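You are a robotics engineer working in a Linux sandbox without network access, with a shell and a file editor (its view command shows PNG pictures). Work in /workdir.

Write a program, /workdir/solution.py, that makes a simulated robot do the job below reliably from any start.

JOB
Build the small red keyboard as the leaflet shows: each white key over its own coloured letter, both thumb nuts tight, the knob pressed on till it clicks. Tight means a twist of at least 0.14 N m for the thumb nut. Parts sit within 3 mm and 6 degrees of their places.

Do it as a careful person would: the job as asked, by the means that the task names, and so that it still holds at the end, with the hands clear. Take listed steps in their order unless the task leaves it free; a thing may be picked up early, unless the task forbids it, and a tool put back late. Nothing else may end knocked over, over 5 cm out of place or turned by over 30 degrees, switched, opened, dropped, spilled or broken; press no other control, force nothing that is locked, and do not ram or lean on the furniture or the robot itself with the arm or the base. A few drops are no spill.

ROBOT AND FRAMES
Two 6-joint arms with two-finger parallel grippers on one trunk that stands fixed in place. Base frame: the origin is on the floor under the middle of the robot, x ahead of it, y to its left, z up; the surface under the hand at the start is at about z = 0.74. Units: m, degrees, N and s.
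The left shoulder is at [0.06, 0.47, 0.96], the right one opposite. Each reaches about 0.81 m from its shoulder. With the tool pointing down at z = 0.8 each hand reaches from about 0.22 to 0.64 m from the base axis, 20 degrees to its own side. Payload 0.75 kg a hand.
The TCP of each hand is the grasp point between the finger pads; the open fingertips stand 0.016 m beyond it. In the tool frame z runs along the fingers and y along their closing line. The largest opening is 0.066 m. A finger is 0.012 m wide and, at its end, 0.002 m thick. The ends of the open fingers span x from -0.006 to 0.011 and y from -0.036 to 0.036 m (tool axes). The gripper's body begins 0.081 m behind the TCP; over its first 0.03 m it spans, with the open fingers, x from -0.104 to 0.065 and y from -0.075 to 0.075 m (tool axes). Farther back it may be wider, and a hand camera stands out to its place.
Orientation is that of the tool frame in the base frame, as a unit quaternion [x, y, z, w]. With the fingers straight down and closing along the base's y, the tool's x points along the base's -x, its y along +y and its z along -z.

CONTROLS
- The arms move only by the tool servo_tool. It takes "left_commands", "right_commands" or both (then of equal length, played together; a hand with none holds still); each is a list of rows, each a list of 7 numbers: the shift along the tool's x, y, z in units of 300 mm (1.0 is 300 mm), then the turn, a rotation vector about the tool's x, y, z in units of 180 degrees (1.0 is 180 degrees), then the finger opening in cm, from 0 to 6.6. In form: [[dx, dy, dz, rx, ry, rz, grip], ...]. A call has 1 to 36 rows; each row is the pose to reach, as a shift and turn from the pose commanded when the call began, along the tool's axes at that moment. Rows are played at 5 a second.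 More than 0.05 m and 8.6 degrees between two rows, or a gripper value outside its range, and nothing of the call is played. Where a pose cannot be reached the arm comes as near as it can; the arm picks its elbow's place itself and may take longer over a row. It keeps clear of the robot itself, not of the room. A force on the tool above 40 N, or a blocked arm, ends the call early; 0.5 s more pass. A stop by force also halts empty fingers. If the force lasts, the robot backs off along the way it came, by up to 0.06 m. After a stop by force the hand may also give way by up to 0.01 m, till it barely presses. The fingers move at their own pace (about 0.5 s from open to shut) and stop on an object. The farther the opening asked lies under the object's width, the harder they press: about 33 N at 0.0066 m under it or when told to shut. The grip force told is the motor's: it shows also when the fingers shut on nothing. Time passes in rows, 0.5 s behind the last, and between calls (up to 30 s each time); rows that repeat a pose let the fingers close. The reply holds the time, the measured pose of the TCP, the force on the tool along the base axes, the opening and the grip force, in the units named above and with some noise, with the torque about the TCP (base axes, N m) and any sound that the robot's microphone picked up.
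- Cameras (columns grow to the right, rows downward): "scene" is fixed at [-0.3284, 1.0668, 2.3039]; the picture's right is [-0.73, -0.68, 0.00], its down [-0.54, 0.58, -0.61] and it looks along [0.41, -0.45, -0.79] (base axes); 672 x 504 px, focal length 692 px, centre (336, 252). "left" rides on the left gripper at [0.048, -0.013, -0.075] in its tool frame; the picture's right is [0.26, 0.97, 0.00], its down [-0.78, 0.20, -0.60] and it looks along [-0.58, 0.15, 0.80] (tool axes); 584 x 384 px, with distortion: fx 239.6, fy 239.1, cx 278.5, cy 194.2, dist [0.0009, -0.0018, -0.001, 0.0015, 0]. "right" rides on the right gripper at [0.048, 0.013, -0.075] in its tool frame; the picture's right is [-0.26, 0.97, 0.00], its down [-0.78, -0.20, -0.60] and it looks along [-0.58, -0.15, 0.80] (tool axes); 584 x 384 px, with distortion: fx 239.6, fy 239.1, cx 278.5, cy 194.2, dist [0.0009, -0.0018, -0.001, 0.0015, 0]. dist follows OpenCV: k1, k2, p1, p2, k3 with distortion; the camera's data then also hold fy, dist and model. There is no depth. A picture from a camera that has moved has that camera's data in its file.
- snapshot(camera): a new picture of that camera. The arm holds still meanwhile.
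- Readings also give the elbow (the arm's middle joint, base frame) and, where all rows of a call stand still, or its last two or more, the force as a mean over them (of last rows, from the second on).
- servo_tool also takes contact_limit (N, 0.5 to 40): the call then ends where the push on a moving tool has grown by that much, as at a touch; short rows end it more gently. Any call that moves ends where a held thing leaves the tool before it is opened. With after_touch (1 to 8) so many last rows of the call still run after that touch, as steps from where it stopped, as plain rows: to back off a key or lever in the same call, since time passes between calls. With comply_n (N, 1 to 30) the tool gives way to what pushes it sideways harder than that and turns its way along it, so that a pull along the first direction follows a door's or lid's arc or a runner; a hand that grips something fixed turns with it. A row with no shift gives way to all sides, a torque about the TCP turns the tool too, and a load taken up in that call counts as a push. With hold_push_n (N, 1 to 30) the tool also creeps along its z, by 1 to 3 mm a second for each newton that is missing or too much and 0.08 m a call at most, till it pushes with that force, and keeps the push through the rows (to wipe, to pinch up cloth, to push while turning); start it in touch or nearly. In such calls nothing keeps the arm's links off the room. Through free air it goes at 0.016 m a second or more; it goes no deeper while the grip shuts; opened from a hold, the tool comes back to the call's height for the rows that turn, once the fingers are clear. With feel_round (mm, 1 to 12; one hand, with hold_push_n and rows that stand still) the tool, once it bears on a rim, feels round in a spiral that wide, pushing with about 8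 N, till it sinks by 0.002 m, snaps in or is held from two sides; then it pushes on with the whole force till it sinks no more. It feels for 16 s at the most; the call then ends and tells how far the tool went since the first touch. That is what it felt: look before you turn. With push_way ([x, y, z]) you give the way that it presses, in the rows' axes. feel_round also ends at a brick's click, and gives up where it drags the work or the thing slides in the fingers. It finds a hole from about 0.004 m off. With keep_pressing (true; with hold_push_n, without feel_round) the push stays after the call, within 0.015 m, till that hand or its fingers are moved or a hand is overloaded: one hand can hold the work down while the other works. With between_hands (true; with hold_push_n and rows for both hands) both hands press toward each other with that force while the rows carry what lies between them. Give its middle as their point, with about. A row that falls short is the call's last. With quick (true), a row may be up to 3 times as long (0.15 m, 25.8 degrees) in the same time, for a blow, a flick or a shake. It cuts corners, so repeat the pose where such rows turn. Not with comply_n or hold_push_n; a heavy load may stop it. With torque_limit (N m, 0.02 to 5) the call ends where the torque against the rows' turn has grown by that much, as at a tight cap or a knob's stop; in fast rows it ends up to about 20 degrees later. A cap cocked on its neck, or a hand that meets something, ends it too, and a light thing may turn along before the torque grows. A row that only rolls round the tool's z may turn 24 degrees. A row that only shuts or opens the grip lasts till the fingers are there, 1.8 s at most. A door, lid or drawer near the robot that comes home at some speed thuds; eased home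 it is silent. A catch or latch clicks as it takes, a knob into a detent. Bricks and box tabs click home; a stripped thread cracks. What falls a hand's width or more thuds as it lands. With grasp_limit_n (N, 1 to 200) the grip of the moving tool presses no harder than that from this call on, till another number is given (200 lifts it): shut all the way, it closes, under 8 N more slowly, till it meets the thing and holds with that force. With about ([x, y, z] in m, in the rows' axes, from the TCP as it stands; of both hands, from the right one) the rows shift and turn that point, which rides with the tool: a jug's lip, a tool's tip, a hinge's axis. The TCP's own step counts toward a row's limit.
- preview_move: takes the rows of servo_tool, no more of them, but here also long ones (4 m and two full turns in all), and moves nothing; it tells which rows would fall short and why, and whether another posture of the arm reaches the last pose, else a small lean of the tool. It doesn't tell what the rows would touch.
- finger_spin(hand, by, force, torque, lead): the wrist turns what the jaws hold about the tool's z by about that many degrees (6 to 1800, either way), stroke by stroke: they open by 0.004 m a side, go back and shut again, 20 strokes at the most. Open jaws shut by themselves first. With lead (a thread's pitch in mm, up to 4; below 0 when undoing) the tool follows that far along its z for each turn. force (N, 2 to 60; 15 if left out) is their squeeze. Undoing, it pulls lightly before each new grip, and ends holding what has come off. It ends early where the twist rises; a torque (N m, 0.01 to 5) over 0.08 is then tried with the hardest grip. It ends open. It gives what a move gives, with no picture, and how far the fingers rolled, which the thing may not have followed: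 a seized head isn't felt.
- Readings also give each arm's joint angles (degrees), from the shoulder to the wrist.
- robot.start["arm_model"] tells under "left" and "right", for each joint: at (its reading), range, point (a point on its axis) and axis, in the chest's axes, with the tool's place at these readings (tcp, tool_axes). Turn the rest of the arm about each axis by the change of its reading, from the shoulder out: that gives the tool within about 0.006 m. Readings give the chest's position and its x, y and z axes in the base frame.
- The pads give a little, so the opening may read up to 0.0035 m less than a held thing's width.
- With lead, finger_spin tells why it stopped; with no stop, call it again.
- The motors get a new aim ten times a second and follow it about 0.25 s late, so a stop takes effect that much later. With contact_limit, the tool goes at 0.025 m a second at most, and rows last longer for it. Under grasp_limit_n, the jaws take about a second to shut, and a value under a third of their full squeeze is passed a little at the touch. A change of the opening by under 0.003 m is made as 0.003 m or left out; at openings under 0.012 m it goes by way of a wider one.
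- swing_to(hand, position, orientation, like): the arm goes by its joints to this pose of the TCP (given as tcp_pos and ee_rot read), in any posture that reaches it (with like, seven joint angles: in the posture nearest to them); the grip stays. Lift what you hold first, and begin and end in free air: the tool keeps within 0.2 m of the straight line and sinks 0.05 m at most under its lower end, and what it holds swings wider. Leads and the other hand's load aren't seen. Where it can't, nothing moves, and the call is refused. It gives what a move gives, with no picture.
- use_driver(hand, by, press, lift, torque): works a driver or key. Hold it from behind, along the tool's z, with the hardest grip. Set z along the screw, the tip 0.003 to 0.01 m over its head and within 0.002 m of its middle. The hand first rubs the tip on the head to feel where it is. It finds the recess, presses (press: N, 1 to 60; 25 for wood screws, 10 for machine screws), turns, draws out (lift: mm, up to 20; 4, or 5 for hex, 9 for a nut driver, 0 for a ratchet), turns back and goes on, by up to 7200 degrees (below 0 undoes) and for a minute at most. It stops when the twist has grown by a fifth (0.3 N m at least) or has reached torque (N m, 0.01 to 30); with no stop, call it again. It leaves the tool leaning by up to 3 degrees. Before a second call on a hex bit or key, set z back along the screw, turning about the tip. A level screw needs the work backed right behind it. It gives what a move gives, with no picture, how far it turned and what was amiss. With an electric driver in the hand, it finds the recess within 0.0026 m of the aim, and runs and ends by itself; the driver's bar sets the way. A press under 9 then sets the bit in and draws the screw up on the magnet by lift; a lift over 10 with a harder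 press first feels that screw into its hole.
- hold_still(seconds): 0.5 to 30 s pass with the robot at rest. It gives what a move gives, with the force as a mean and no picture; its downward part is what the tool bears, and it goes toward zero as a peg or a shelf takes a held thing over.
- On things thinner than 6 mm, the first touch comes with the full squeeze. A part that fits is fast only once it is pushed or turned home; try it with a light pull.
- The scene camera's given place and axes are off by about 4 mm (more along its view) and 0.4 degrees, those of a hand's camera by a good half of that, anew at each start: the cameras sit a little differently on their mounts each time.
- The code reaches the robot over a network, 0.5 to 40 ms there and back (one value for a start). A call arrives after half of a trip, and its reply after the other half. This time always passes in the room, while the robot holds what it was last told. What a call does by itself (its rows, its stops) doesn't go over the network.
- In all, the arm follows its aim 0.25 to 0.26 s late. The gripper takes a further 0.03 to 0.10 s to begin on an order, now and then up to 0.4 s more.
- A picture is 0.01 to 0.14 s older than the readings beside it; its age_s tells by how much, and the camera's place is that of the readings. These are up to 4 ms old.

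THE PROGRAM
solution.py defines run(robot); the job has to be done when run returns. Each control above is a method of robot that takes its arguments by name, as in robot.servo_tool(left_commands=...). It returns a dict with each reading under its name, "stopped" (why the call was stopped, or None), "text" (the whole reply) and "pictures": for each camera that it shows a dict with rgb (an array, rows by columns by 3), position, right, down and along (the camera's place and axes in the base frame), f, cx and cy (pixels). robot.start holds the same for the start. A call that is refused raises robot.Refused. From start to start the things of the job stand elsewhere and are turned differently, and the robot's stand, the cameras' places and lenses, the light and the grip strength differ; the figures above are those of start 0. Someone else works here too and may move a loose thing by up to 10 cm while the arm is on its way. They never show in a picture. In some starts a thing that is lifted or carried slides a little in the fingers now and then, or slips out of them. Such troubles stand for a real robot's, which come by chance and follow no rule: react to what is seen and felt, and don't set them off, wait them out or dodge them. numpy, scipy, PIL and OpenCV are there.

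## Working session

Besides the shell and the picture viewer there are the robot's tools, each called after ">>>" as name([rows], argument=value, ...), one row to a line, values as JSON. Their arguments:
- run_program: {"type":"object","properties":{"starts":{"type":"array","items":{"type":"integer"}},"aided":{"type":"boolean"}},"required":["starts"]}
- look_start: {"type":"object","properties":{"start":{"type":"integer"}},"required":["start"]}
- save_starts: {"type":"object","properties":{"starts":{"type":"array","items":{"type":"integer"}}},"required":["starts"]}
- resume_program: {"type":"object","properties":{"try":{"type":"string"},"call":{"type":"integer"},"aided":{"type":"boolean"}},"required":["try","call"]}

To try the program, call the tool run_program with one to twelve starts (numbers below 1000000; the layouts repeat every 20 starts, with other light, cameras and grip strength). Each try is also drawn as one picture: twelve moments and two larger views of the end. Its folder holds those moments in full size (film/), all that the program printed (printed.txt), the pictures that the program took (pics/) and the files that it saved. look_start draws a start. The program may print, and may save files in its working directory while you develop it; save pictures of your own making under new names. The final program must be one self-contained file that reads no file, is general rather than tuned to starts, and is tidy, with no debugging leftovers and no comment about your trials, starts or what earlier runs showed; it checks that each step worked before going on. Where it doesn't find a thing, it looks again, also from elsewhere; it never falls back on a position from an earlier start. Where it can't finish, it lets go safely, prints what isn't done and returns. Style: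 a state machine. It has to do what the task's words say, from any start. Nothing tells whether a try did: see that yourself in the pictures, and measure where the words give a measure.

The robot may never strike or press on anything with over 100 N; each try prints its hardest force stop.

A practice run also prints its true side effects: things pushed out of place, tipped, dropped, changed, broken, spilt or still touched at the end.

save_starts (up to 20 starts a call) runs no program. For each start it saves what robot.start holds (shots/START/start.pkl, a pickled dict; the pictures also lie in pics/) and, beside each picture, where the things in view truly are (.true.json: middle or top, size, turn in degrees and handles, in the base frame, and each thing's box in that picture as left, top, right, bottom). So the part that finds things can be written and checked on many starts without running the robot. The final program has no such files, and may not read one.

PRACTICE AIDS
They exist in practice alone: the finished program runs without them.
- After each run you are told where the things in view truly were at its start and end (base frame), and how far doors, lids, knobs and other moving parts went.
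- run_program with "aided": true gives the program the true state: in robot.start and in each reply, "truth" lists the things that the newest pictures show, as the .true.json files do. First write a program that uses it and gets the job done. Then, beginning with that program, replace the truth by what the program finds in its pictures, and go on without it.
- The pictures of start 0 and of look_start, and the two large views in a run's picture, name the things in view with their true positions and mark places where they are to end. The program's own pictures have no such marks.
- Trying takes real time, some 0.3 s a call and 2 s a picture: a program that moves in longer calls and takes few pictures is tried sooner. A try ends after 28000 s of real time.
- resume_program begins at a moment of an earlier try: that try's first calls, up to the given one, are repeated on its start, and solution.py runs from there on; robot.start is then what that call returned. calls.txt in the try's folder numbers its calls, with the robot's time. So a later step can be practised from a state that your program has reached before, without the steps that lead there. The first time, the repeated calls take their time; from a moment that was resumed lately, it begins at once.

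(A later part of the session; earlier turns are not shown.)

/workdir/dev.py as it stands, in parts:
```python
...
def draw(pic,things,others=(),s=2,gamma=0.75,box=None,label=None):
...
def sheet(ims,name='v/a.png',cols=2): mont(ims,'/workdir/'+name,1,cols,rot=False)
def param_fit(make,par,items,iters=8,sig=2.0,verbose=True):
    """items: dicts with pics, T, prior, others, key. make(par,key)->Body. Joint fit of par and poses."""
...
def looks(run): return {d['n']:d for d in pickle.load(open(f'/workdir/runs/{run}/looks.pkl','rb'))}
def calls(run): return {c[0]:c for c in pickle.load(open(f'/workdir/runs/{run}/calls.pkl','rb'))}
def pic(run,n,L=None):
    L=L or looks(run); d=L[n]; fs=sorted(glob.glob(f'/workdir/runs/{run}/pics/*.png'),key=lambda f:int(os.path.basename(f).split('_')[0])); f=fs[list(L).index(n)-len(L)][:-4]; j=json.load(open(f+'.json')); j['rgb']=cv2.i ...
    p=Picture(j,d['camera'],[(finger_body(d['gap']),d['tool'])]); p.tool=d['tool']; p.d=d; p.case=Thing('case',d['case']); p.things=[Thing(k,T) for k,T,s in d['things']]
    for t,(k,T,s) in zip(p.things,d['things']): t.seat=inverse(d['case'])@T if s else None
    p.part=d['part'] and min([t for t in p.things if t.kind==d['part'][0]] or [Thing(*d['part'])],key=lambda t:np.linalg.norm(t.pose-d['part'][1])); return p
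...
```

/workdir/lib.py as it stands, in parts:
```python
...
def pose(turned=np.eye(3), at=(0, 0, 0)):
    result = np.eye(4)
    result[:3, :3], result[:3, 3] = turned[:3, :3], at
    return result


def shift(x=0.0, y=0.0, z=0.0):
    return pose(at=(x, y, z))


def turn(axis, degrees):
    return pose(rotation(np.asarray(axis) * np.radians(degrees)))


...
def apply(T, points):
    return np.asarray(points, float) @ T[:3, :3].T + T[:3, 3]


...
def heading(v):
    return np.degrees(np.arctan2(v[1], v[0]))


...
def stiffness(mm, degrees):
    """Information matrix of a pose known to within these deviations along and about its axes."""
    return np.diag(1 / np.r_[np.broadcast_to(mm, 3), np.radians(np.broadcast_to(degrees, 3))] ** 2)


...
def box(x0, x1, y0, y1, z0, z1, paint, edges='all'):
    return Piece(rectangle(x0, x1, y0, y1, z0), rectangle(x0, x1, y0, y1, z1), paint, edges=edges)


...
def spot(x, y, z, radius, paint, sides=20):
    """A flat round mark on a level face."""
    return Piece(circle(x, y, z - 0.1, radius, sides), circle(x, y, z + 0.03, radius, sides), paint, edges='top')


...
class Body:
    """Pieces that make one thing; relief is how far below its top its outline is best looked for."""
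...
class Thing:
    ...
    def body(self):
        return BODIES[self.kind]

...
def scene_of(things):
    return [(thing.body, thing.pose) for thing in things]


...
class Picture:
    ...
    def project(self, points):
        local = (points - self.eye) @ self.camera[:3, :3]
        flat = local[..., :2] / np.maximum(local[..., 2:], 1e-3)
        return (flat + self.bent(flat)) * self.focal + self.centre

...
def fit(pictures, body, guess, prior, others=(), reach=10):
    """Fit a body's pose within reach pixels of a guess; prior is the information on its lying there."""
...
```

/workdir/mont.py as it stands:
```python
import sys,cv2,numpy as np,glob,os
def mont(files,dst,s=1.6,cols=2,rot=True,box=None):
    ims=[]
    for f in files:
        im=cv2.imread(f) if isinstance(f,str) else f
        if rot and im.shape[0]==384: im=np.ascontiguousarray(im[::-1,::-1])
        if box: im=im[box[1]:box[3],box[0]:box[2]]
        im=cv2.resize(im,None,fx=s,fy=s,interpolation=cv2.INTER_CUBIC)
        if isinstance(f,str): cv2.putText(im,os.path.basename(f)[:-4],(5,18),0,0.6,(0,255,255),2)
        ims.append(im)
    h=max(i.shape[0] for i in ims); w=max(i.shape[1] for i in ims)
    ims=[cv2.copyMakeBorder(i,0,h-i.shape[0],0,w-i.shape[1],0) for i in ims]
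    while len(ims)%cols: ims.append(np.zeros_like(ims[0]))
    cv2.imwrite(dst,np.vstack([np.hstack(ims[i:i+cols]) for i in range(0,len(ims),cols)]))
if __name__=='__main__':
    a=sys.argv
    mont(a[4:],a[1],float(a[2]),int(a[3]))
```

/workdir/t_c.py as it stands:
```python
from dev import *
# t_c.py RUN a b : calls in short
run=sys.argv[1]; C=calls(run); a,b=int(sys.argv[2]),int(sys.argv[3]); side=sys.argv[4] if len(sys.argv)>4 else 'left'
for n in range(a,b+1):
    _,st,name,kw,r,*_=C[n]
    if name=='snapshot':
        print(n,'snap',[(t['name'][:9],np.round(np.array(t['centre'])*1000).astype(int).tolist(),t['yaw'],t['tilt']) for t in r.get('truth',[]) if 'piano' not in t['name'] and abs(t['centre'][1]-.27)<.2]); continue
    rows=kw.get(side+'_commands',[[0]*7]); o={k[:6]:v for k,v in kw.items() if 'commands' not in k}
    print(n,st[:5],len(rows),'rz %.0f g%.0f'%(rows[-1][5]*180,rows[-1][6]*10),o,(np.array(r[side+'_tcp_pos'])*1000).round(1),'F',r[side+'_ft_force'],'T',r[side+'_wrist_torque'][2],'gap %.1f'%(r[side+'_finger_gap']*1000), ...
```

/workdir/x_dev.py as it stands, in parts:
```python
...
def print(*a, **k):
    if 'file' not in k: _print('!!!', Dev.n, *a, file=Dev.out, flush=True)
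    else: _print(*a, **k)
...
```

```bash
cd /workdir; export OMP_NUM_THREADS=1 OPENBLAS_NUM_THREADS=1; cat > t_n.py <<'E'
from dev import *
def crop2(p,T,body,sc,label,r=60,s=3,raw=False):
    c=p.size-p.project(apply(T,body.centre)); c=np.clip(c,r,p.size-r); return draw(p,[] if raw else [(body,T)],sc,s=s,gamma=.6,box=(c[0]-r,c[1]-r,c[0]+r,c[1]+r),label=label)
if __name__=='__main__':
  ims=[]
  for s,n in ((2,144),(4,149),(0,179),(6,150),(3,174),(3,153),(4,162),(4,165),(0,195),(0,198)):
    run=f'026_start{s}'; L=looks(run)
    if n not in L: n=min(L,key=lambda k:abs(k-n))
    p=pic(run,n,L); th=p.part; sc=scene_of(t for t in p.things+[p.case] if t is not th)
    ims.append(crop2(p,th.pose,th.body,sc,'%d:%d'%(s,n),r=60,s=3.2))
    tr=calls(run)[n][4]['truth']; print(s,n,[(t['name'][:9],t['centre'],t['tilt'],t['foot_top_z']) for t in tr if 'nut' in t['name'] or 'case' in t['name']],th.middle,p.case.middle)
  sheet(ims,cols=5)
E
python t_n.py
```

```text
2 144 [('small key', [0.439, 0.226, 0.77], 0, [0.74, 0.799]), ('thumb nut', [0.468, 0.336, 0.821], 3, [0.814, 0.828])] [463.83 332.93 825.2 ] [433.84 224.08 768.92]
4 149 [('small key', [0.445, 0.234, 0.77], 0, [0.74, 0.799]), ('thumb nut', [0.477, 0.343, 0.823], 1, [0.816, 0.83])] [474.55 346.42 823.34] [443.95 235.84 768.98]
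0 179 [('small key', [0.418, 0.274, 0.77], 0, [0.74, 0.799]), ('thumb nut', [0.46, 0.38, 0.819], 1, [0.813, 0.826])] [460.56 379.68 819.82] [418.06 274.64 769.03]
6 150 [('small key', [0.393, 0.271, 0.77], 0, [0.74, 0.799]), ('thumb nut', [0.319, 0.054, 0.752], 0, [0.746, 0.759])] [433.85 374.59 822.07] [392.71 269.71 769.51]
3 174 [('small key', [0.376, 0.227, 0.77], 0, [0.74, 0.799]), ('thumb nut', [0.416, 0.333, 0.825], 17, [0.814, 0.836])] [408.98 339.47 822.56] [371.8  230.91 768.93]
3 153 [('small key', [0.376, 0.227, 0.77], 0, [0.74, 0.799]), ('thumb nut', [0.328, 0.0, 0.752], 0, [0.746, 0.759])] [326.7    5.71 753.09] [371.8  230.91 768.93]
4 161 [('small key', [0.445, 0.234, 0.77], 0, [0.74, 0.799]), ('thumb nut', [0.471, 0.331, 0.802], 90, [0.786, 0.817])] [473.07 346.21 801.78] [444.01 235.93 768.96]
4 165 [('small key', [0.445, 0.234, 0.77], 0, [0.74, 0.799]), ('thumb nut', [0.512, 0.316, 0.783], 180, [0.776, 0.789])] [473.07 346.21 801.78] [444.01 235.93 768.96]
0 194 [('small key', [0.418, 0.274, 0.77], 0, [0.74, 0.799]), ('thumb nut', [0.46, 0.38, 0.801], 0, [0.795, 0.808])] [460.86 380.55 802.75] [418.5  274.72 769.77]
0 198 [('small key', [0.418, 0.274, 0.77], 0, [0.74, 0.799]), ('thumb nut', [0.46, 0.38, 0.801], 0, [0.795, 0.808])] [460.86 380.55 802.75] [418.5  274.72 769.77]
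```

View /workdir/v/a.png

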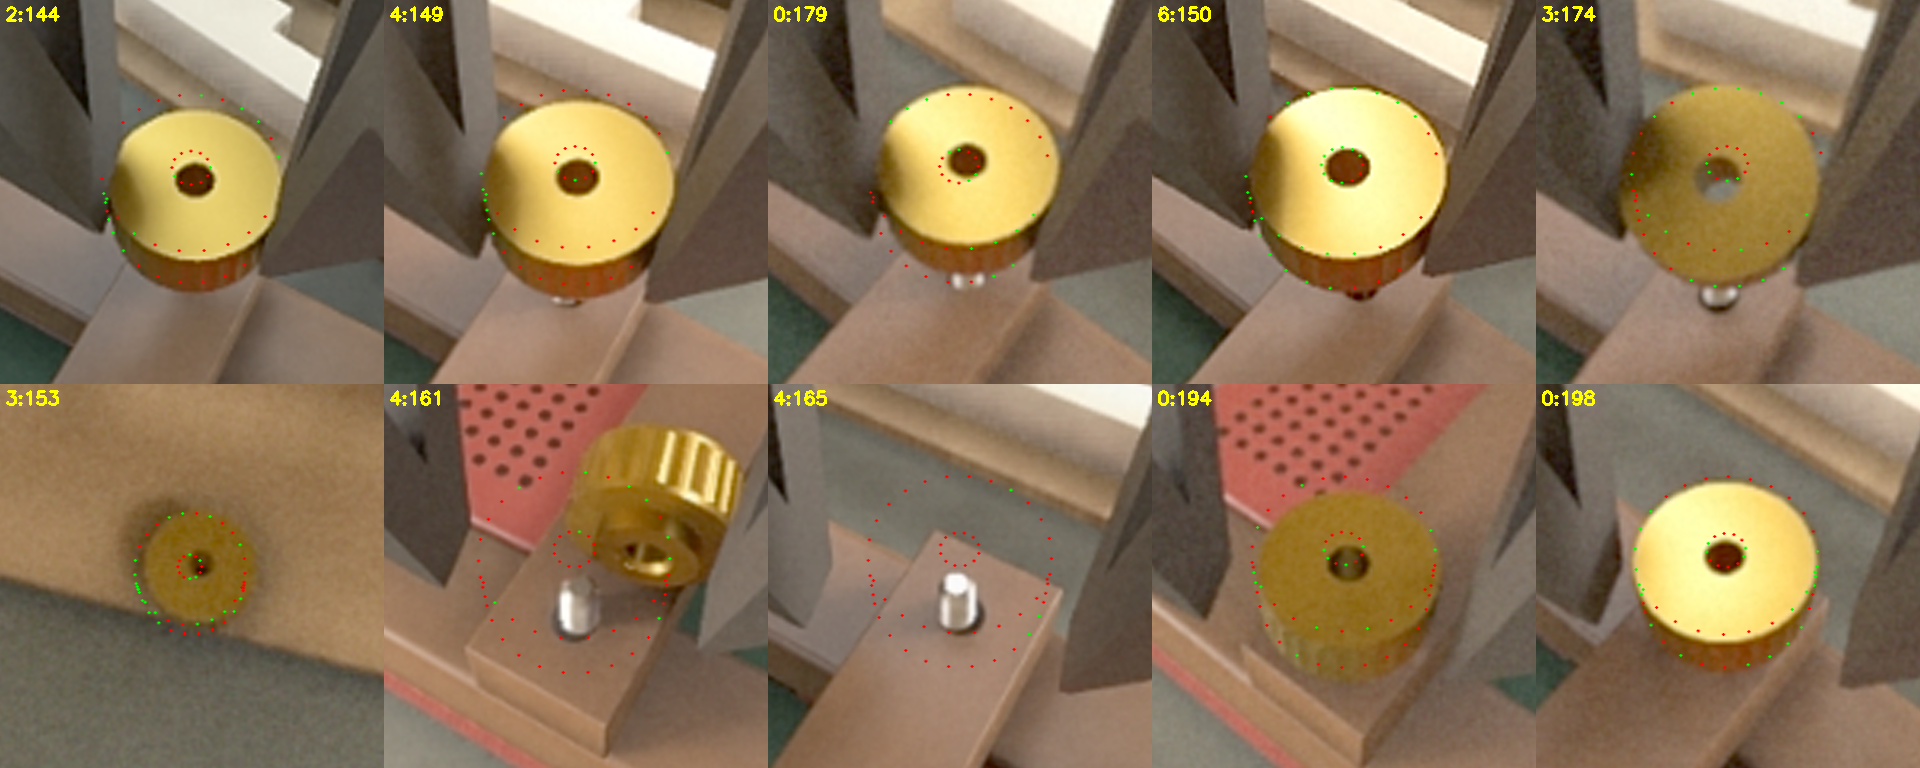

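```bash
cd /workdir; export OMP_NUM_THREADS=1 OPENBLAS_NUM_THREADS=1; python t_c.py 026_start4 148 160 | cut -c1-150; python t_c.py 026_start0 184 191 | cut -c1-150;  python t_c.py 026_start2 145 152 | cut -c1-150; python t_c.py 026_start6 151 158 | cut -c1-150; cat > t_r2.py <<'E'
from t_n import *
def mk(p,key=0):
    return Body([box(-p['w'],p['w'],-p['l'],p['l'],0,p['h'],'walnut')]+[spot(0,y,p['h'],p['r'],'hole',12) for y in (-p['s'],p['s'])])
near=[]
for run in [f'026_start{s}' for s in range(8)]:
    L=looks(run); ns=[n for n,d in L.items() if d['state'] in('inspect','pick') and d['part'][0]=='rail']
    for n in ns[:2]:
        p=pic(run,n,L); th=p.part
        T=shift(*th.pose[:2,3],746)@turn(Z,heading(th.pose[:3,0])); o=scene_of(t for t in p.things+[p.case] if t is not th)
        f=fit([p],th.body,T,stiffness([3,3,.3],[.2,.2,2]),o,10)
        if f.score>.6: near.append(dict(pics=[p],T=f.pose,prior=stiffness([2,2,.4],[.15,.3,2]),others=o,key=0,n=n))
q=param_fit(mk,dict(w=11,l=119,h=14,r=3.1,s=108),near,iters=8)
sheet([draw(it['pics'][0],[(mk(q),it['T'])],it['others'],s=1.6,gamma=.65) for it in near[:4]],cols=2)
E
python t_r2.py
```

```text
148 align 1 rz 0 g0 {'second': 0.5} [477.5 341.8 835.7] F [1.6, 0.1, 2.3] T -0.06 gap 21.2 32.9 j5 124.8  
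149 snap [('small key', [445, 234, 770], -86.0, 0), ('key rail', [482, 237, 783], 94.0, 0), ('thumb nut', [477, 343, 823], -46.0, 1)]
150 align 9 rz -0 g0 {} [474.  342.1 821.6] F [1.0, -1.1, 2.9] T 0.07 gap 21.2 33.5 j5 125.0  
151 align 9 rz -0 g0 {} [474.8 341.4 822. ] F [2.5, -0.2, 3.5] T 0.04 gap 21.2 32.9 j5 124.6  
152 align 9 rz 0 g0 {} [475.1 342.1 821.3] F [1.9, -1.2, 3.1] T 0.04 gap 21.2 33.0 j5 124.5  
153 screw 9 rz 0 g0 {} [477.  341.8 818.4] F [0.5, -1.6, 10.4] T -0.02 gap 21.2 33.3 j5 124.5  
154 screw 3 rz 0 g0 {'grasp_': 12} [477.  341.8 818.3] F [-3.1, 0.0, 9.4] T 0.03 gap 21.6 14.3 j5 124.5  
155 screw 19 rz 142 g0 {'torque': 0.08} [474.  338.7 816.3] F [-4.2, -0.6, 7.6] T 0.08 gap 21.6 13.0 j5 -17.6  
156 screw 19 rz 142 g0 {'torque': 0.08} [475.1 340.8 816. ] F [-3.5, 0.3, 4.8] T 0.1 gap 21.6 12.5 j5 -160.5  
157 screw 2 rz 0 g0 {} [475.4 340.7 816. ] F [7.0, -1.5, 1.9] T -0.01 gap 21.6 12.9 j5 -160.5  
158 screw 3 rz 0 g33 {} [475.5 340.8 816.1] F [-3.6, 0.8, 0.5] T 0.04 gap 32.8 0.0 j5 -160.5  
159 run_d 6 rz -105 g33 {} [475.6 340.4 816.2] F [0.4, 0.7, -1.0] T -0.06 gap 32.8 0.2 j5 -55.2  
160 run_d 1 rz 0 g0 {'second': 0.5} [475.6 340.5 816.3] F [-0.9, 0.4, -1.0] T -0.04 gap 32.8 0.1 j5 -55.2  
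184 align 9 rz 0 g0 {} [461.5 380.8 822.8] F [-0.2, -0.5, 2.8] T 0.03 gap 21.3 33.0 j5 123.5  
185 align 9 rz -0 g0 {} [461.  379.3 823. ] F [0.3, -0.4, 2.8] T 0.02 gap 21.3 33.0 j5 123.8  
186 screw 10 rz -0 g0 {} [460.7 378.8 814.9] F [1.6, -0.2, 4.5] T 0.06 gap 21.3 33.1 j5 123.5  
187 screw 3 rz 0 g0 {'grasp_': 12} [460.8 378.8 814.8] F [2.0, -0.6, 5.7] T -0.06 gap 21.7 14.5 j5 123.7  
188 screw 19 rz 142 g0 {'torque': 0.08} [459.4 380.5 814.2] F [-3.1, 0.3, 2.5] T 0.07 gap 21.6 13.9 j5 -18.4  
189 screw 19 rz 142 g0 {'torque': 0.08} [460.8 380.3 813.9] F [2.9, -0.8, -0.2] T 0.13 gap 21.6 14.3 j5 -160.8  
190 screw 2 rz -0 g0 {} [460.8 380.2 814. ] F [-2.2, -1.6, -4.6] T 0.04 gap 21.6 13.8 j5 -160.8  
191 screw 3 rz 0 g33 {} [460.7 380.8 814. ] F [-0.7, -0.1, -0.9] T -0.05 gap 32.6 0.1 j5 -160.7  
145 align 9 rz 0 g0 {} [466.1 334.6 825. ] F [0.7, -1.8, 2.4] T 0.08 gap 21.4 21.1 j5 127.2  
146 align 9 rz -0 g0 {} [466.3 334.5 826.7] F [1.6, -0.6, 2.6] T 0.12 gap 21.4 21.8 j5 127.2  
147 screw 10 rz 0 g0 {} [467.5 331.9 823.1] F [-2.5, -0.6, 8.4] T 0.07 gap 21.4 21.9 j5 127.1  
148 screw 3 rz 0 g0 {'grasp_': 12} [467.6 331.5 822.4] F [-0.8, -0.9, 8.7] T -0.02 gap 21.7 11.5 j5 127.1  
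149 screw 19 rz 142 g0 {'torque': 0.08} [465.7 335.1 817.9] F [-1.8, 0.5, 5.1] T 0.19 gap 21.7 11.5 j5 -14.6  
150 screw 19 rz 142 g0 {'torque': 0.08} [467.1 334.6 817.3] F [3.3, -1.5, 3.9] T 0.15 gap 21.7 11.7 j5 -157.6  
151 screw 2 rz -0 g0 {} [467.1 334.6 817.3] F [1.2, -0.1, 0.2] T 0.05 gap 21.7 11.5 j5 -157.7  
152 screw 3 rz 0 g33 {} [467.5 334.5 817.6] F [-2.7, 0.1, 0.0] T 0.04 gap 32.8 0.0 j5 -157.7  
151 align 9 rz -0 g0 {} [432.8 381.8 822.1] F [-0.6, -1.6, 2.9] T 0.03 gap 21.6 27.2 j5 125.4  
152 align 9 rz 0 g0 {} [432.5 380.6 822.6] F [0.1, -0.6, 3.0] T 0.03 gap 21.6 26.8 j5 124.3  
153 screw 9 rz -0 g0 {} [431.9 380.8 815.7] F [-3.0, 0.0, 5.8] T -0.02 gap 21.6 26.9 j5 124.3  
154 screw 3 rz 0 g0 {'grasp_': 12} [432.  380.9 815.6] F [0.1, 0.3, 6.9] T -0.11 gap 22.1 11.8 j5 124.5  
155 screw 19 rz 142 g0 {'torque': 0.08} [433.4 378.9 815.2] F [0.4, -2.1, 4.0] T 0.15 gap 21.8 11.1 j5 -17.2  
156 screw 19 rz 142 g0 {'torque': 0.08} [431.5 379.4 814.9] F [-2.5, 0.2, 3.5] T 0.16 gap 21.8 11.2 j5 -159.7  
157 screw 2 rz -1 g0 {} [431.5 379.4 814.9] F [-1.7, -0.2, -0.2] T -0.01 gap 21.8 11.4 j5 -159.7  
158 screw 3 rz 0 g33 {} [431.5 379.7 815. ] F [1.8, -0.7, -1.9] T 0.02 gap 32.8 0.0 j5 -159.7  
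w=10.81(0.03) l=118.89(0.17) h=13.94(0.20) r=2.95(0.04) s=107.97(0.16)
scores [0.82 0.77 0.83 0.8  0.84 0.81 0.82 0.83 0.79 0.82 0.75 0.83 0.8  0.82 0.78]
```

View /workdir/v/a.png

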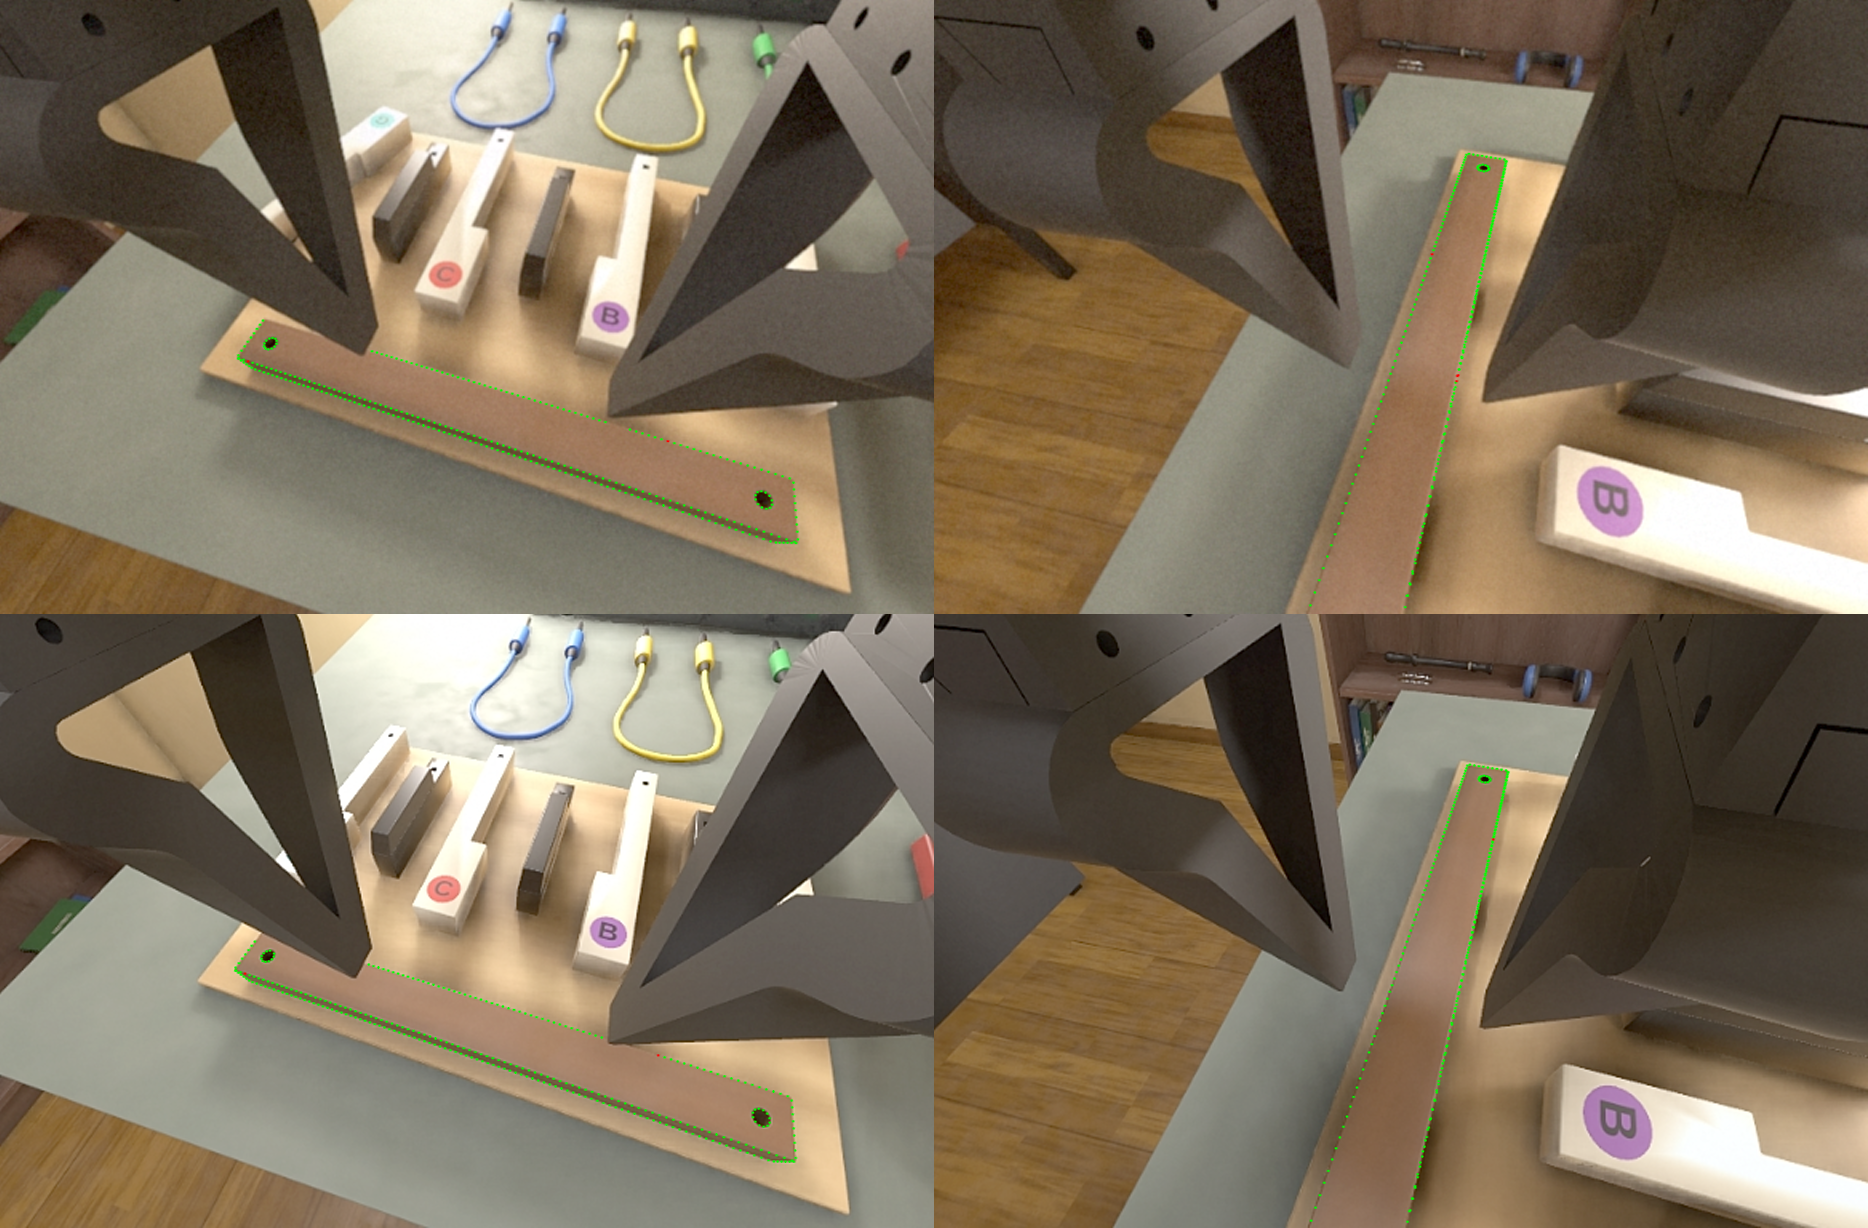

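```bash
cd /workdir && ls && wc -l src/* && cat src/10_geometry.py src/20_shapes.py src/25_parts.py
```

```text
arm0.py
arm_old.py
ba.py
base0.py
cal0.py
casefit.pkl
casefit2.pkl
dev.py
ed.py
fing0.py
frame.pkl
keyfit.pkl
kin0.py
lay.py
lib.py
mk.sh
mkd.sh
mont.py
o2.py
o3.py
ortho.py
pics
rec.py
runs
sfm.py
sfm_obs.pkl
sfm_res.pkl
sh.py
shots
sight.pkl
solution.py
src
start0
t_b.py
t_b2.py
t_b3.py
t_b4.py
t_board.py
t_built.py
t_c.py
t_cal.py
t_cal2.py
t_cal3.py
t_cal4.py
t_cal5.py
t_cal6.py
t_case.py
t_case2.py
t_ck.py
t_col.py
t_det.py
t_ease.py
t_exp.py
t_f.py
t_f2.py
t_find.py
t_id.py
t_keys.py
t_lag.py
t_m2.py
t_m3.py
t_mos.py
t_n.py
t_nd.py
t_p8.py
t_plan.py
t_plan2.py
t_r.py
t_r2.py
t_rc.py
t_rc2.py
t_rc3.py
t_ref.py
t_res.py
t_rough.py
t_show.py
t_st.py
t_tr.py
t_v.py
t_v2.py
t_v3.py
t_v4.py
up.py
v
x_common.py
x_dev.py
x_fine.py
x_id.py
x_keys.py
x_nut1.py
x_nut2.py
x_nut3.py
x_nut4.py
x_survey.py
   98 src/10_geometry.py
  125 src/20_shapes.py
   94 src/25_parts.py
  179 src/40_vision.py
  105 src/45_search.py
  143 src/47_detect.py
  260 src/50_arm.py
   45 src/55_calibration.py
  188 src/60_bench.py
  196 src/70_planner.py
  390 src/80_builder.py
 1823 total
from collections import Counter
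from contextlib import suppress
from itertools import product

import cv2
import numpy as np
from scipy import ndimage
from scipy.optimize import least_squares
from scipy.spatial import ConvexHull
from scipy.spatial.transform import Rotation

# ---------------------------------------------------------------------------
# Geometry. Lengths are in mm; a pose is a 4 x 4 matrix.
# ---------------------------------------------------------------------------

X, Y, Z = np.eye(3)


def unit(v):
    return v / np.maximum(np.linalg.norm(v, axis=-1, keepdims=True), 1e-12)


def rotation(vector):
    return cv2.Rodrigues(np.asarray(vector, float))[0]


def rotation_vector(matrix):
    return Rotation.from_matrix(matrix[:3, :3]).as_rotvec()


def pose(turned=np.eye(3), at=(0, 0, 0)):
    result = np.eye(4)
    result[:3, :3], result[:3, 3] = turned[:3, :3], at
    return result


def shift(x=0.0, y=0.0, z=0.0):
    return pose(at=(x, y, z))


def turn(axis, degrees):
    return pose(rotation(np.asarray(axis) * np.radians(degrees)))


def inverse(T):
    return pose(T[:3, :3].T, -T[:3, :3].T @ T[:3, 3])


def apply(T, points):
    return np.asarray(points, float) @ T[:3, :3].T + T[:3, 3]


def apply_each(poses, points):
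    return np.asarray(points, float) @ poses[:, :3, :3].swapaxes(1, 2) + poses[:, None, :3, 3]


def from_twist(twist):
    return pose(rotation(twist[3:]), twist[:3])


def to_twist(T):
    return np.r_[T[:3, 3], rotation_vector(T)]


def degrees_between(a, b):
    return np.degrees(np.arccos(np.clip(unit(a) @ unit(b), -1, 1)))


def heading(v):
    return np.degrees(np.arctan2(v[1], v[0]))


def wrapped(degrees):
    return (degrees + 180) % 360 - 180


def apart(A, B):
    """Distance and angle between two poses."""
    twist = to_twist(inverse(A) @ B)
    return np.linalg.norm(twist[:3]), np.degrees(np.linalg.norm(twist[3:]))


def between(A, B, share):
    return A @ from_twist(share * to_twist(inverse(A) @ B))


def carried(information, T):
    """Information on a pose, as it bears on a frame that rides with it at T."""
    R = T[:3, :3]
    adjoint = np.block([[R, np.cross(T[:3, 3], R.T).T], [np.zeros((3, 3)), R]])
    return adjoint.T @ information @ adjoint


def stiffness(mm, degrees):
    """Information matrix of a pose known to within these deviations along and about its axes."""
    return np.diag(1 / np.r_[np.broadcast_to(mm, 3), np.radians(np.broadcast_to(degrees, 3))] ** 2)


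# ---------------------------------------------------------------------------
# Shapes: bodies made of convex pieces, with points along their edges.
# ---------------------------------------------------------------------------

PAINTS = {
    'table': (85, 85, 68), 'board': (150, 110, 65), 'finger': (45, 42, 40), 'hole': (20, 16, 12), 'ivory': (205, 190, 165),
    'ebony': (38, 33, 29), 'sheen': (110, 82, 55), 'walnut': (105, 66, 42), 'lacquer': (135, 40, 30), 'felt': (42, 62, 42),
    'brass': (135, 90, 18), 'steel': (110, 95, 80),
    'C': (170, 40, 36), 'D': (205, 100, 36), 'E': (220, 170, 45), 'F': (75, 140, 55),
    'G': (45, 140, 125), 'A': (55, 85, 150), 'B': (125, 65, 135), "C'": (205, 115, 125),
}
PAINT_INDEX = {name: i for i, name in enumerate(PAINTS)}
PAINT_COLOURS = np.array(list(PAINTS.values()), float)
GLOSS = np.array([80.0 * (name in ('ebony', 'brass')) for name in PAINTS])
EDGE_SPACING = 2.5


class Piece:
    """A convex solid between two rings of corners, both counter-clockwise seen from the upper one."""

    def __init__(self, lower, upper, paint, round_=False, edges='all'):
        self.lower, self.upper = np.asarray(lower, float), np.asarray(upper, float)
        self.paint, self.round, self.edges = paint, round_, edges
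        self.corners = np.vstack([self.lower, self.upper])
        planes = ConvexHull(self.corners).equations
        self.planes = planes[np.unique(planes.round(4) + 0.0, axis=0, return_index=True)[1]]
        self.middle = self.corners.mean(0)
        self.radius = np.linalg.norm(self.corners - self.middle, axis=1).max()

    def moved(self, T):
        return Piece(apply(T, self.lower), apply(T, self.upper), self.paint, self.round, self.edges)

    def edge_points(self):
        """Rows of point, direction, the normals of both faces, whether it shows only as outline, length, size."""
        if self.edges is None:
            return []
        low, up = self.lower, self.upper
        next_low, next_up = np.roll(low, -1, 0), np.roll(up, -1, 0)
        sides = unit(np.cross(next_up - low, up - next_low))
        top, bottom = unit(np.cross(up, next_up).sum(0)), -unit(np.cross(low, next_low).sum(0))
        lines = []
        for i, side in enumerate(sides):
            lines.append((up[i], next_up[i], top, side if self.edges == 'all' else top, False))
            if self.edges == 'all':
                lines += [(low[i], next_low[i], bottom, side, False), (low[i], up[i], sides[i - 1], side, self.round)]
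        rows = []
        for a, b, one, other, outline in lines:
            length = np.linalg.norm(b - a)
            count = int(length / EDGE_SPACING + 0.73) or 1
            rows += [np.r_[a + (b - a) * (k + 0.5) / count, (b - a) / length, one, other, outline, length / count,
                           self.radius] for k in range(count)]
        return rows


def rectangle(x0, x1, y0, y1, z):
    return [(x0, y0, z), (x1, y0, z), (x1, y1, z), (x0, y1, z)]


def circle(x, y, z, radius, sides):
    angles = np.arange(sides) * 2 * np.pi / sides
    radius = radius / np.cos(np.pi / sides)
    return np.c_[x + radius * np.cos(angles), y + radius * np.sin(angles), np.full(sides, z)]


def box(x0, x1, y0, y1, z0, z1, paint, edges='all'):
    return Piece(rectangle(x0, x1, y0, y1, z0), rectangle(x0, x1, y0, y1, z1), paint, edges=edges)


def cone(x, y, z0, z1, r0, r1, paint, sides=24):
    return Piece(circle(x, y, z0, r0, sides), circle(x, y, z1, r1, sides), paint, round_=True)


def spot(x, y, z, radius, paint, sides=20):
    """A flat round mark on a level face."""
    return Piece(circle(x, y, z - 0.1, radius, sides), circle(x, y, z + 0.03, radius, sides), paint, edges='top')


def square_spot(x, y, z, half, paint):
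    return box(x - half, x + half, y - half, y + half, z - 0.1, z + 0.03, paint, edges='top')


class Body:
    """Pieces that make one thing; relief is how far below its top its outline is best looked for."""

    def __init__(self, pieces, relief=2.0):
        self.pieces, self.relief, self.paint = pieces, relief, pieces[0].paint
        rows = np.array([row for piece in self.pieces for row in piece.edge_points()]).reshape(-1, 15)
        self.points, self.directions = rows[:, 0:3], rows[:, 3:6]
        self.normals = rows[:, 6:12].reshape(-1, 2, 3)
        self.outline, self.lengths, self.tiny = rows[:, 12] > 0, rows[:, 13], rows[:, 14] < 2
        self.corners = np.vstack([piece.corners for piece in self.pieces])
        self.low, self.high = self.corners.min(0), self.corners.max(0)
        self.centre = (self.low + self.high) / 2
        self.core = self.points - 3.5 * unit(self.normals.sum(1))
        self.middles = np.array([piece.middle for piece in self.pieces])
        self.radii = np.array([piece.radius for piece in self.pieces])

    def depth_inside(self, points):
        """How deep points (in the body's frame) lie in it; negative outside."""
        return np.max([-(points @ p.planes[:, :3].T + p.planes[:, 3]).max(1) for p in self.pieces], axis=0)


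def cast(origin, rays, scene):
    """Follow unit rays into a list of (body, pose). Gives distance, paint, normal and the body's index."""
    distance, paint = np.full(len(rays), np.inf), np.zeros(len(rays), int)
    normal, owner = np.zeros((len(rays), 3)), np.full(len(rays), -1)
    for index, (body, T) in enumerate(scene):
        start, ways = apply(inverse(T), origin), rays @ T[:3, :3]
        offsets = body.middles - start
        near = (offsets ** 2).sum(1)[:, None] - (offsets @ ways.T) ** 2 < body.radii[:, None] ** 2
        for piece, chosen in zip(body.pieces, near):
            chosen = np.flatnonzero(chosen)
            if not len(chosen):
                continue
            slope = ways[chosen] @ piece.planes[:, :3].T + 1e-12
            reach = -(piece.planes[:, :3] @ start + piece.planes[:, 3]) / slope
            entering = np.where(slope < 0, reach, -np.inf)
            face, entry = entering.argmax(1), entering.max(1)
            hit = (entry > 0) & (entry < np.where(slope > 0, reach, np.inf).min(1)) & (entry < distance[chosen])
            chosen = chosen[hit]
            distance[chosen], paint[chosen], owner[chosen] = entry[hit], PAINT_INDEX[piece.paint], index
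            normal[chosen] = piece.planes[face[hit], :3] @ T[:3, :3].T
    return distance, paint, normal, owner


# ---------------------------------------------------------------------------
# The kit. In the case's frame x runs along the key row, y to the rear and z up
# from the table. A part's frame has the same axes when the part is in place.
# ---------------------------------------------------------------------------

TABLE, BOARD = 740.0, 6.0
BED, DECK = 15.5, 35.7
PIN_ROW, STUD_SPAN, SHAFT = 36.5, 108.0, (50.0, 75.5)
NOTES = ('C', 'D', 'E', 'F', 'G', 'A', 'B', "C'")
WHITE_PLACES = dict(zip(NOTES, (np.arange(8) - 3.5) * 23.5))
BLACK_PLACES = (-73.1, -44.4, -2.6, 23.5, 49.6)
HEAD = 11.1
TAILS = {'C': (-HEAD, 1.8), 'D': (-7.1, 7.1), 'E': (-1.8, HEAD), 'F': (-HEAD, 1.8),
         'G': (-7.1, 4.45), 'A': (-4.45, 7.1), 'B': (-1.8, HEAD), "C'": (-HEAD, HEAD)}


def case_body():
    pieces = [box(-119.5, 119.5, -97.2, 97.2, 0, 15.1, 'lacquer', edges=None),
              box(-95.2, 95.2, -89.5, 49.5, 14, BED, 'felt', edges=None),
              box(-95.25, 95.25, -97.2, -89.5, 14, 21, 'lacquer'),
              box(-95.25, 95.25, 49.5, 97.1, 14, DECK, 'lacquer'),
              box(-119.15, -95.25, -97.2, 96.3, 15.1, DECK, 'walnut'),
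              box(95.25, 119.15, -97.2, 96.3, 15.1, DECK, 'walnut'),
              cone(*SHAFT, 39, 48.2, 2.9, 2.9, 'steel', 12),
              Piece(circle(0, 0, DECK, 5.45, 6), circle(0, 0, 39, 5.45, 6), 'steel').moved(shift(*SHAFT) @ turn(Z, 30))]
    pieces += [cone(x, PIN_ROW, DECK, 57.5, 2.4, 2.4, 'steel', 12) for x in (-STUD_SPAN, STUD_SPAN)]
    pieces += [spot(x, -73.6, BED, 8.6, note) for note, x in WHITE_PLACES.items()]
    pieces += [spot(-84.1 + 5.02 * i, 61.35 + 5.02 * j, 35.9, 1.2, 'hole', 6) for i in range(10) for j in range(6)]
    return Body(pieces, relief=28)


def white_key_body(note):
    left, right = TAILS[note]
    return Body([box(-HEAD, HEAD, -67.5, -19.5, 0, 20, 'ivory'), box(left, right, -19.5, 67.5, 0, 20, 'ivory'),
                 spot(0, -53.5, 20, 8.5, note), square_spot((left + right) / 2, 56.5, 20, 1.9, 'hole')])


def black_key_body():
    return Body([box(-5.7, 5.7, -42.6, 42.2, 0, 20, 'ebony'), square_spot(0, 31.5, 20, 1.9, 'hole'),
                 Piece(rectangle(-5.7, 5.7, -42.6, 18.6, 20), rectangle(-5.15, 5.15, -37, 18.6, 31.1), 'ebony')], relief=3)


def rail_body():
    return Body([box(-11, 11, -119, 119, 0, 14, 'walnut')]
                + [spot(0, y, 14, 3.1, 'hole', 12) for y in (-STUD_SPAN, STUD_SPAN)])


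def nut_body():
    return Body([cone(0, 0, 3.1, 13, 11.4, 11.4, 'brass'), cone(0, 0, 0, 3.1, 4.7, 4.7, 'brass', 12),
                 spot(0, 0, 13, 2.45, 'hole', 12)], relief=4)


def knob_body():
    return Body([cone(0, 0, 2, 19.6, 10.4, 9.5, 'ivory'), cone(0, 0, 0, 2, 12.9, 12.9, 'ivory')], relief=7)


BODIES = {'case': case_body(), 'board': Body([box(-145, 145, -102.2, 102.2, 1, BOARD, 'board')], relief=0),
          'black': black_key_body(), 'rail': rail_body(), 'nut': nut_body(), 'knob': knob_body(),
          **{note: white_key_body(note) for note in NOTES}}

ROUND = ('nut', 'knob')


class Thing:
    """Something on the table, and where it is believed to be; a built-in part has a seat in the case."""

    def __init__(self, kind, T):
        self.kind, self.pose, self.seat = kind, T, None

    @property
    def body(self):
        return BODIES[self.kind]

    @property
    def middle(self):
        return apply(self.pose, self.body.centre)

    @property
    def top(self):
        return apply(self.pose, self.body.corners)[:, 2].max()

    def overlaps(self, other):
        return any(a.body.depth_inside(apply(inverse(a.pose) @ b.pose, b.body.core)).max() > 0
                   for a, b in ((self, other), (other, self)))


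def scene_of(things):
    return [(thing.body, thing.pose) for thing in things]


def levelled(T):
    return shift(*T[:2, 3], TABLE) @ turn(Z, heading(T[:3, 0]))
```

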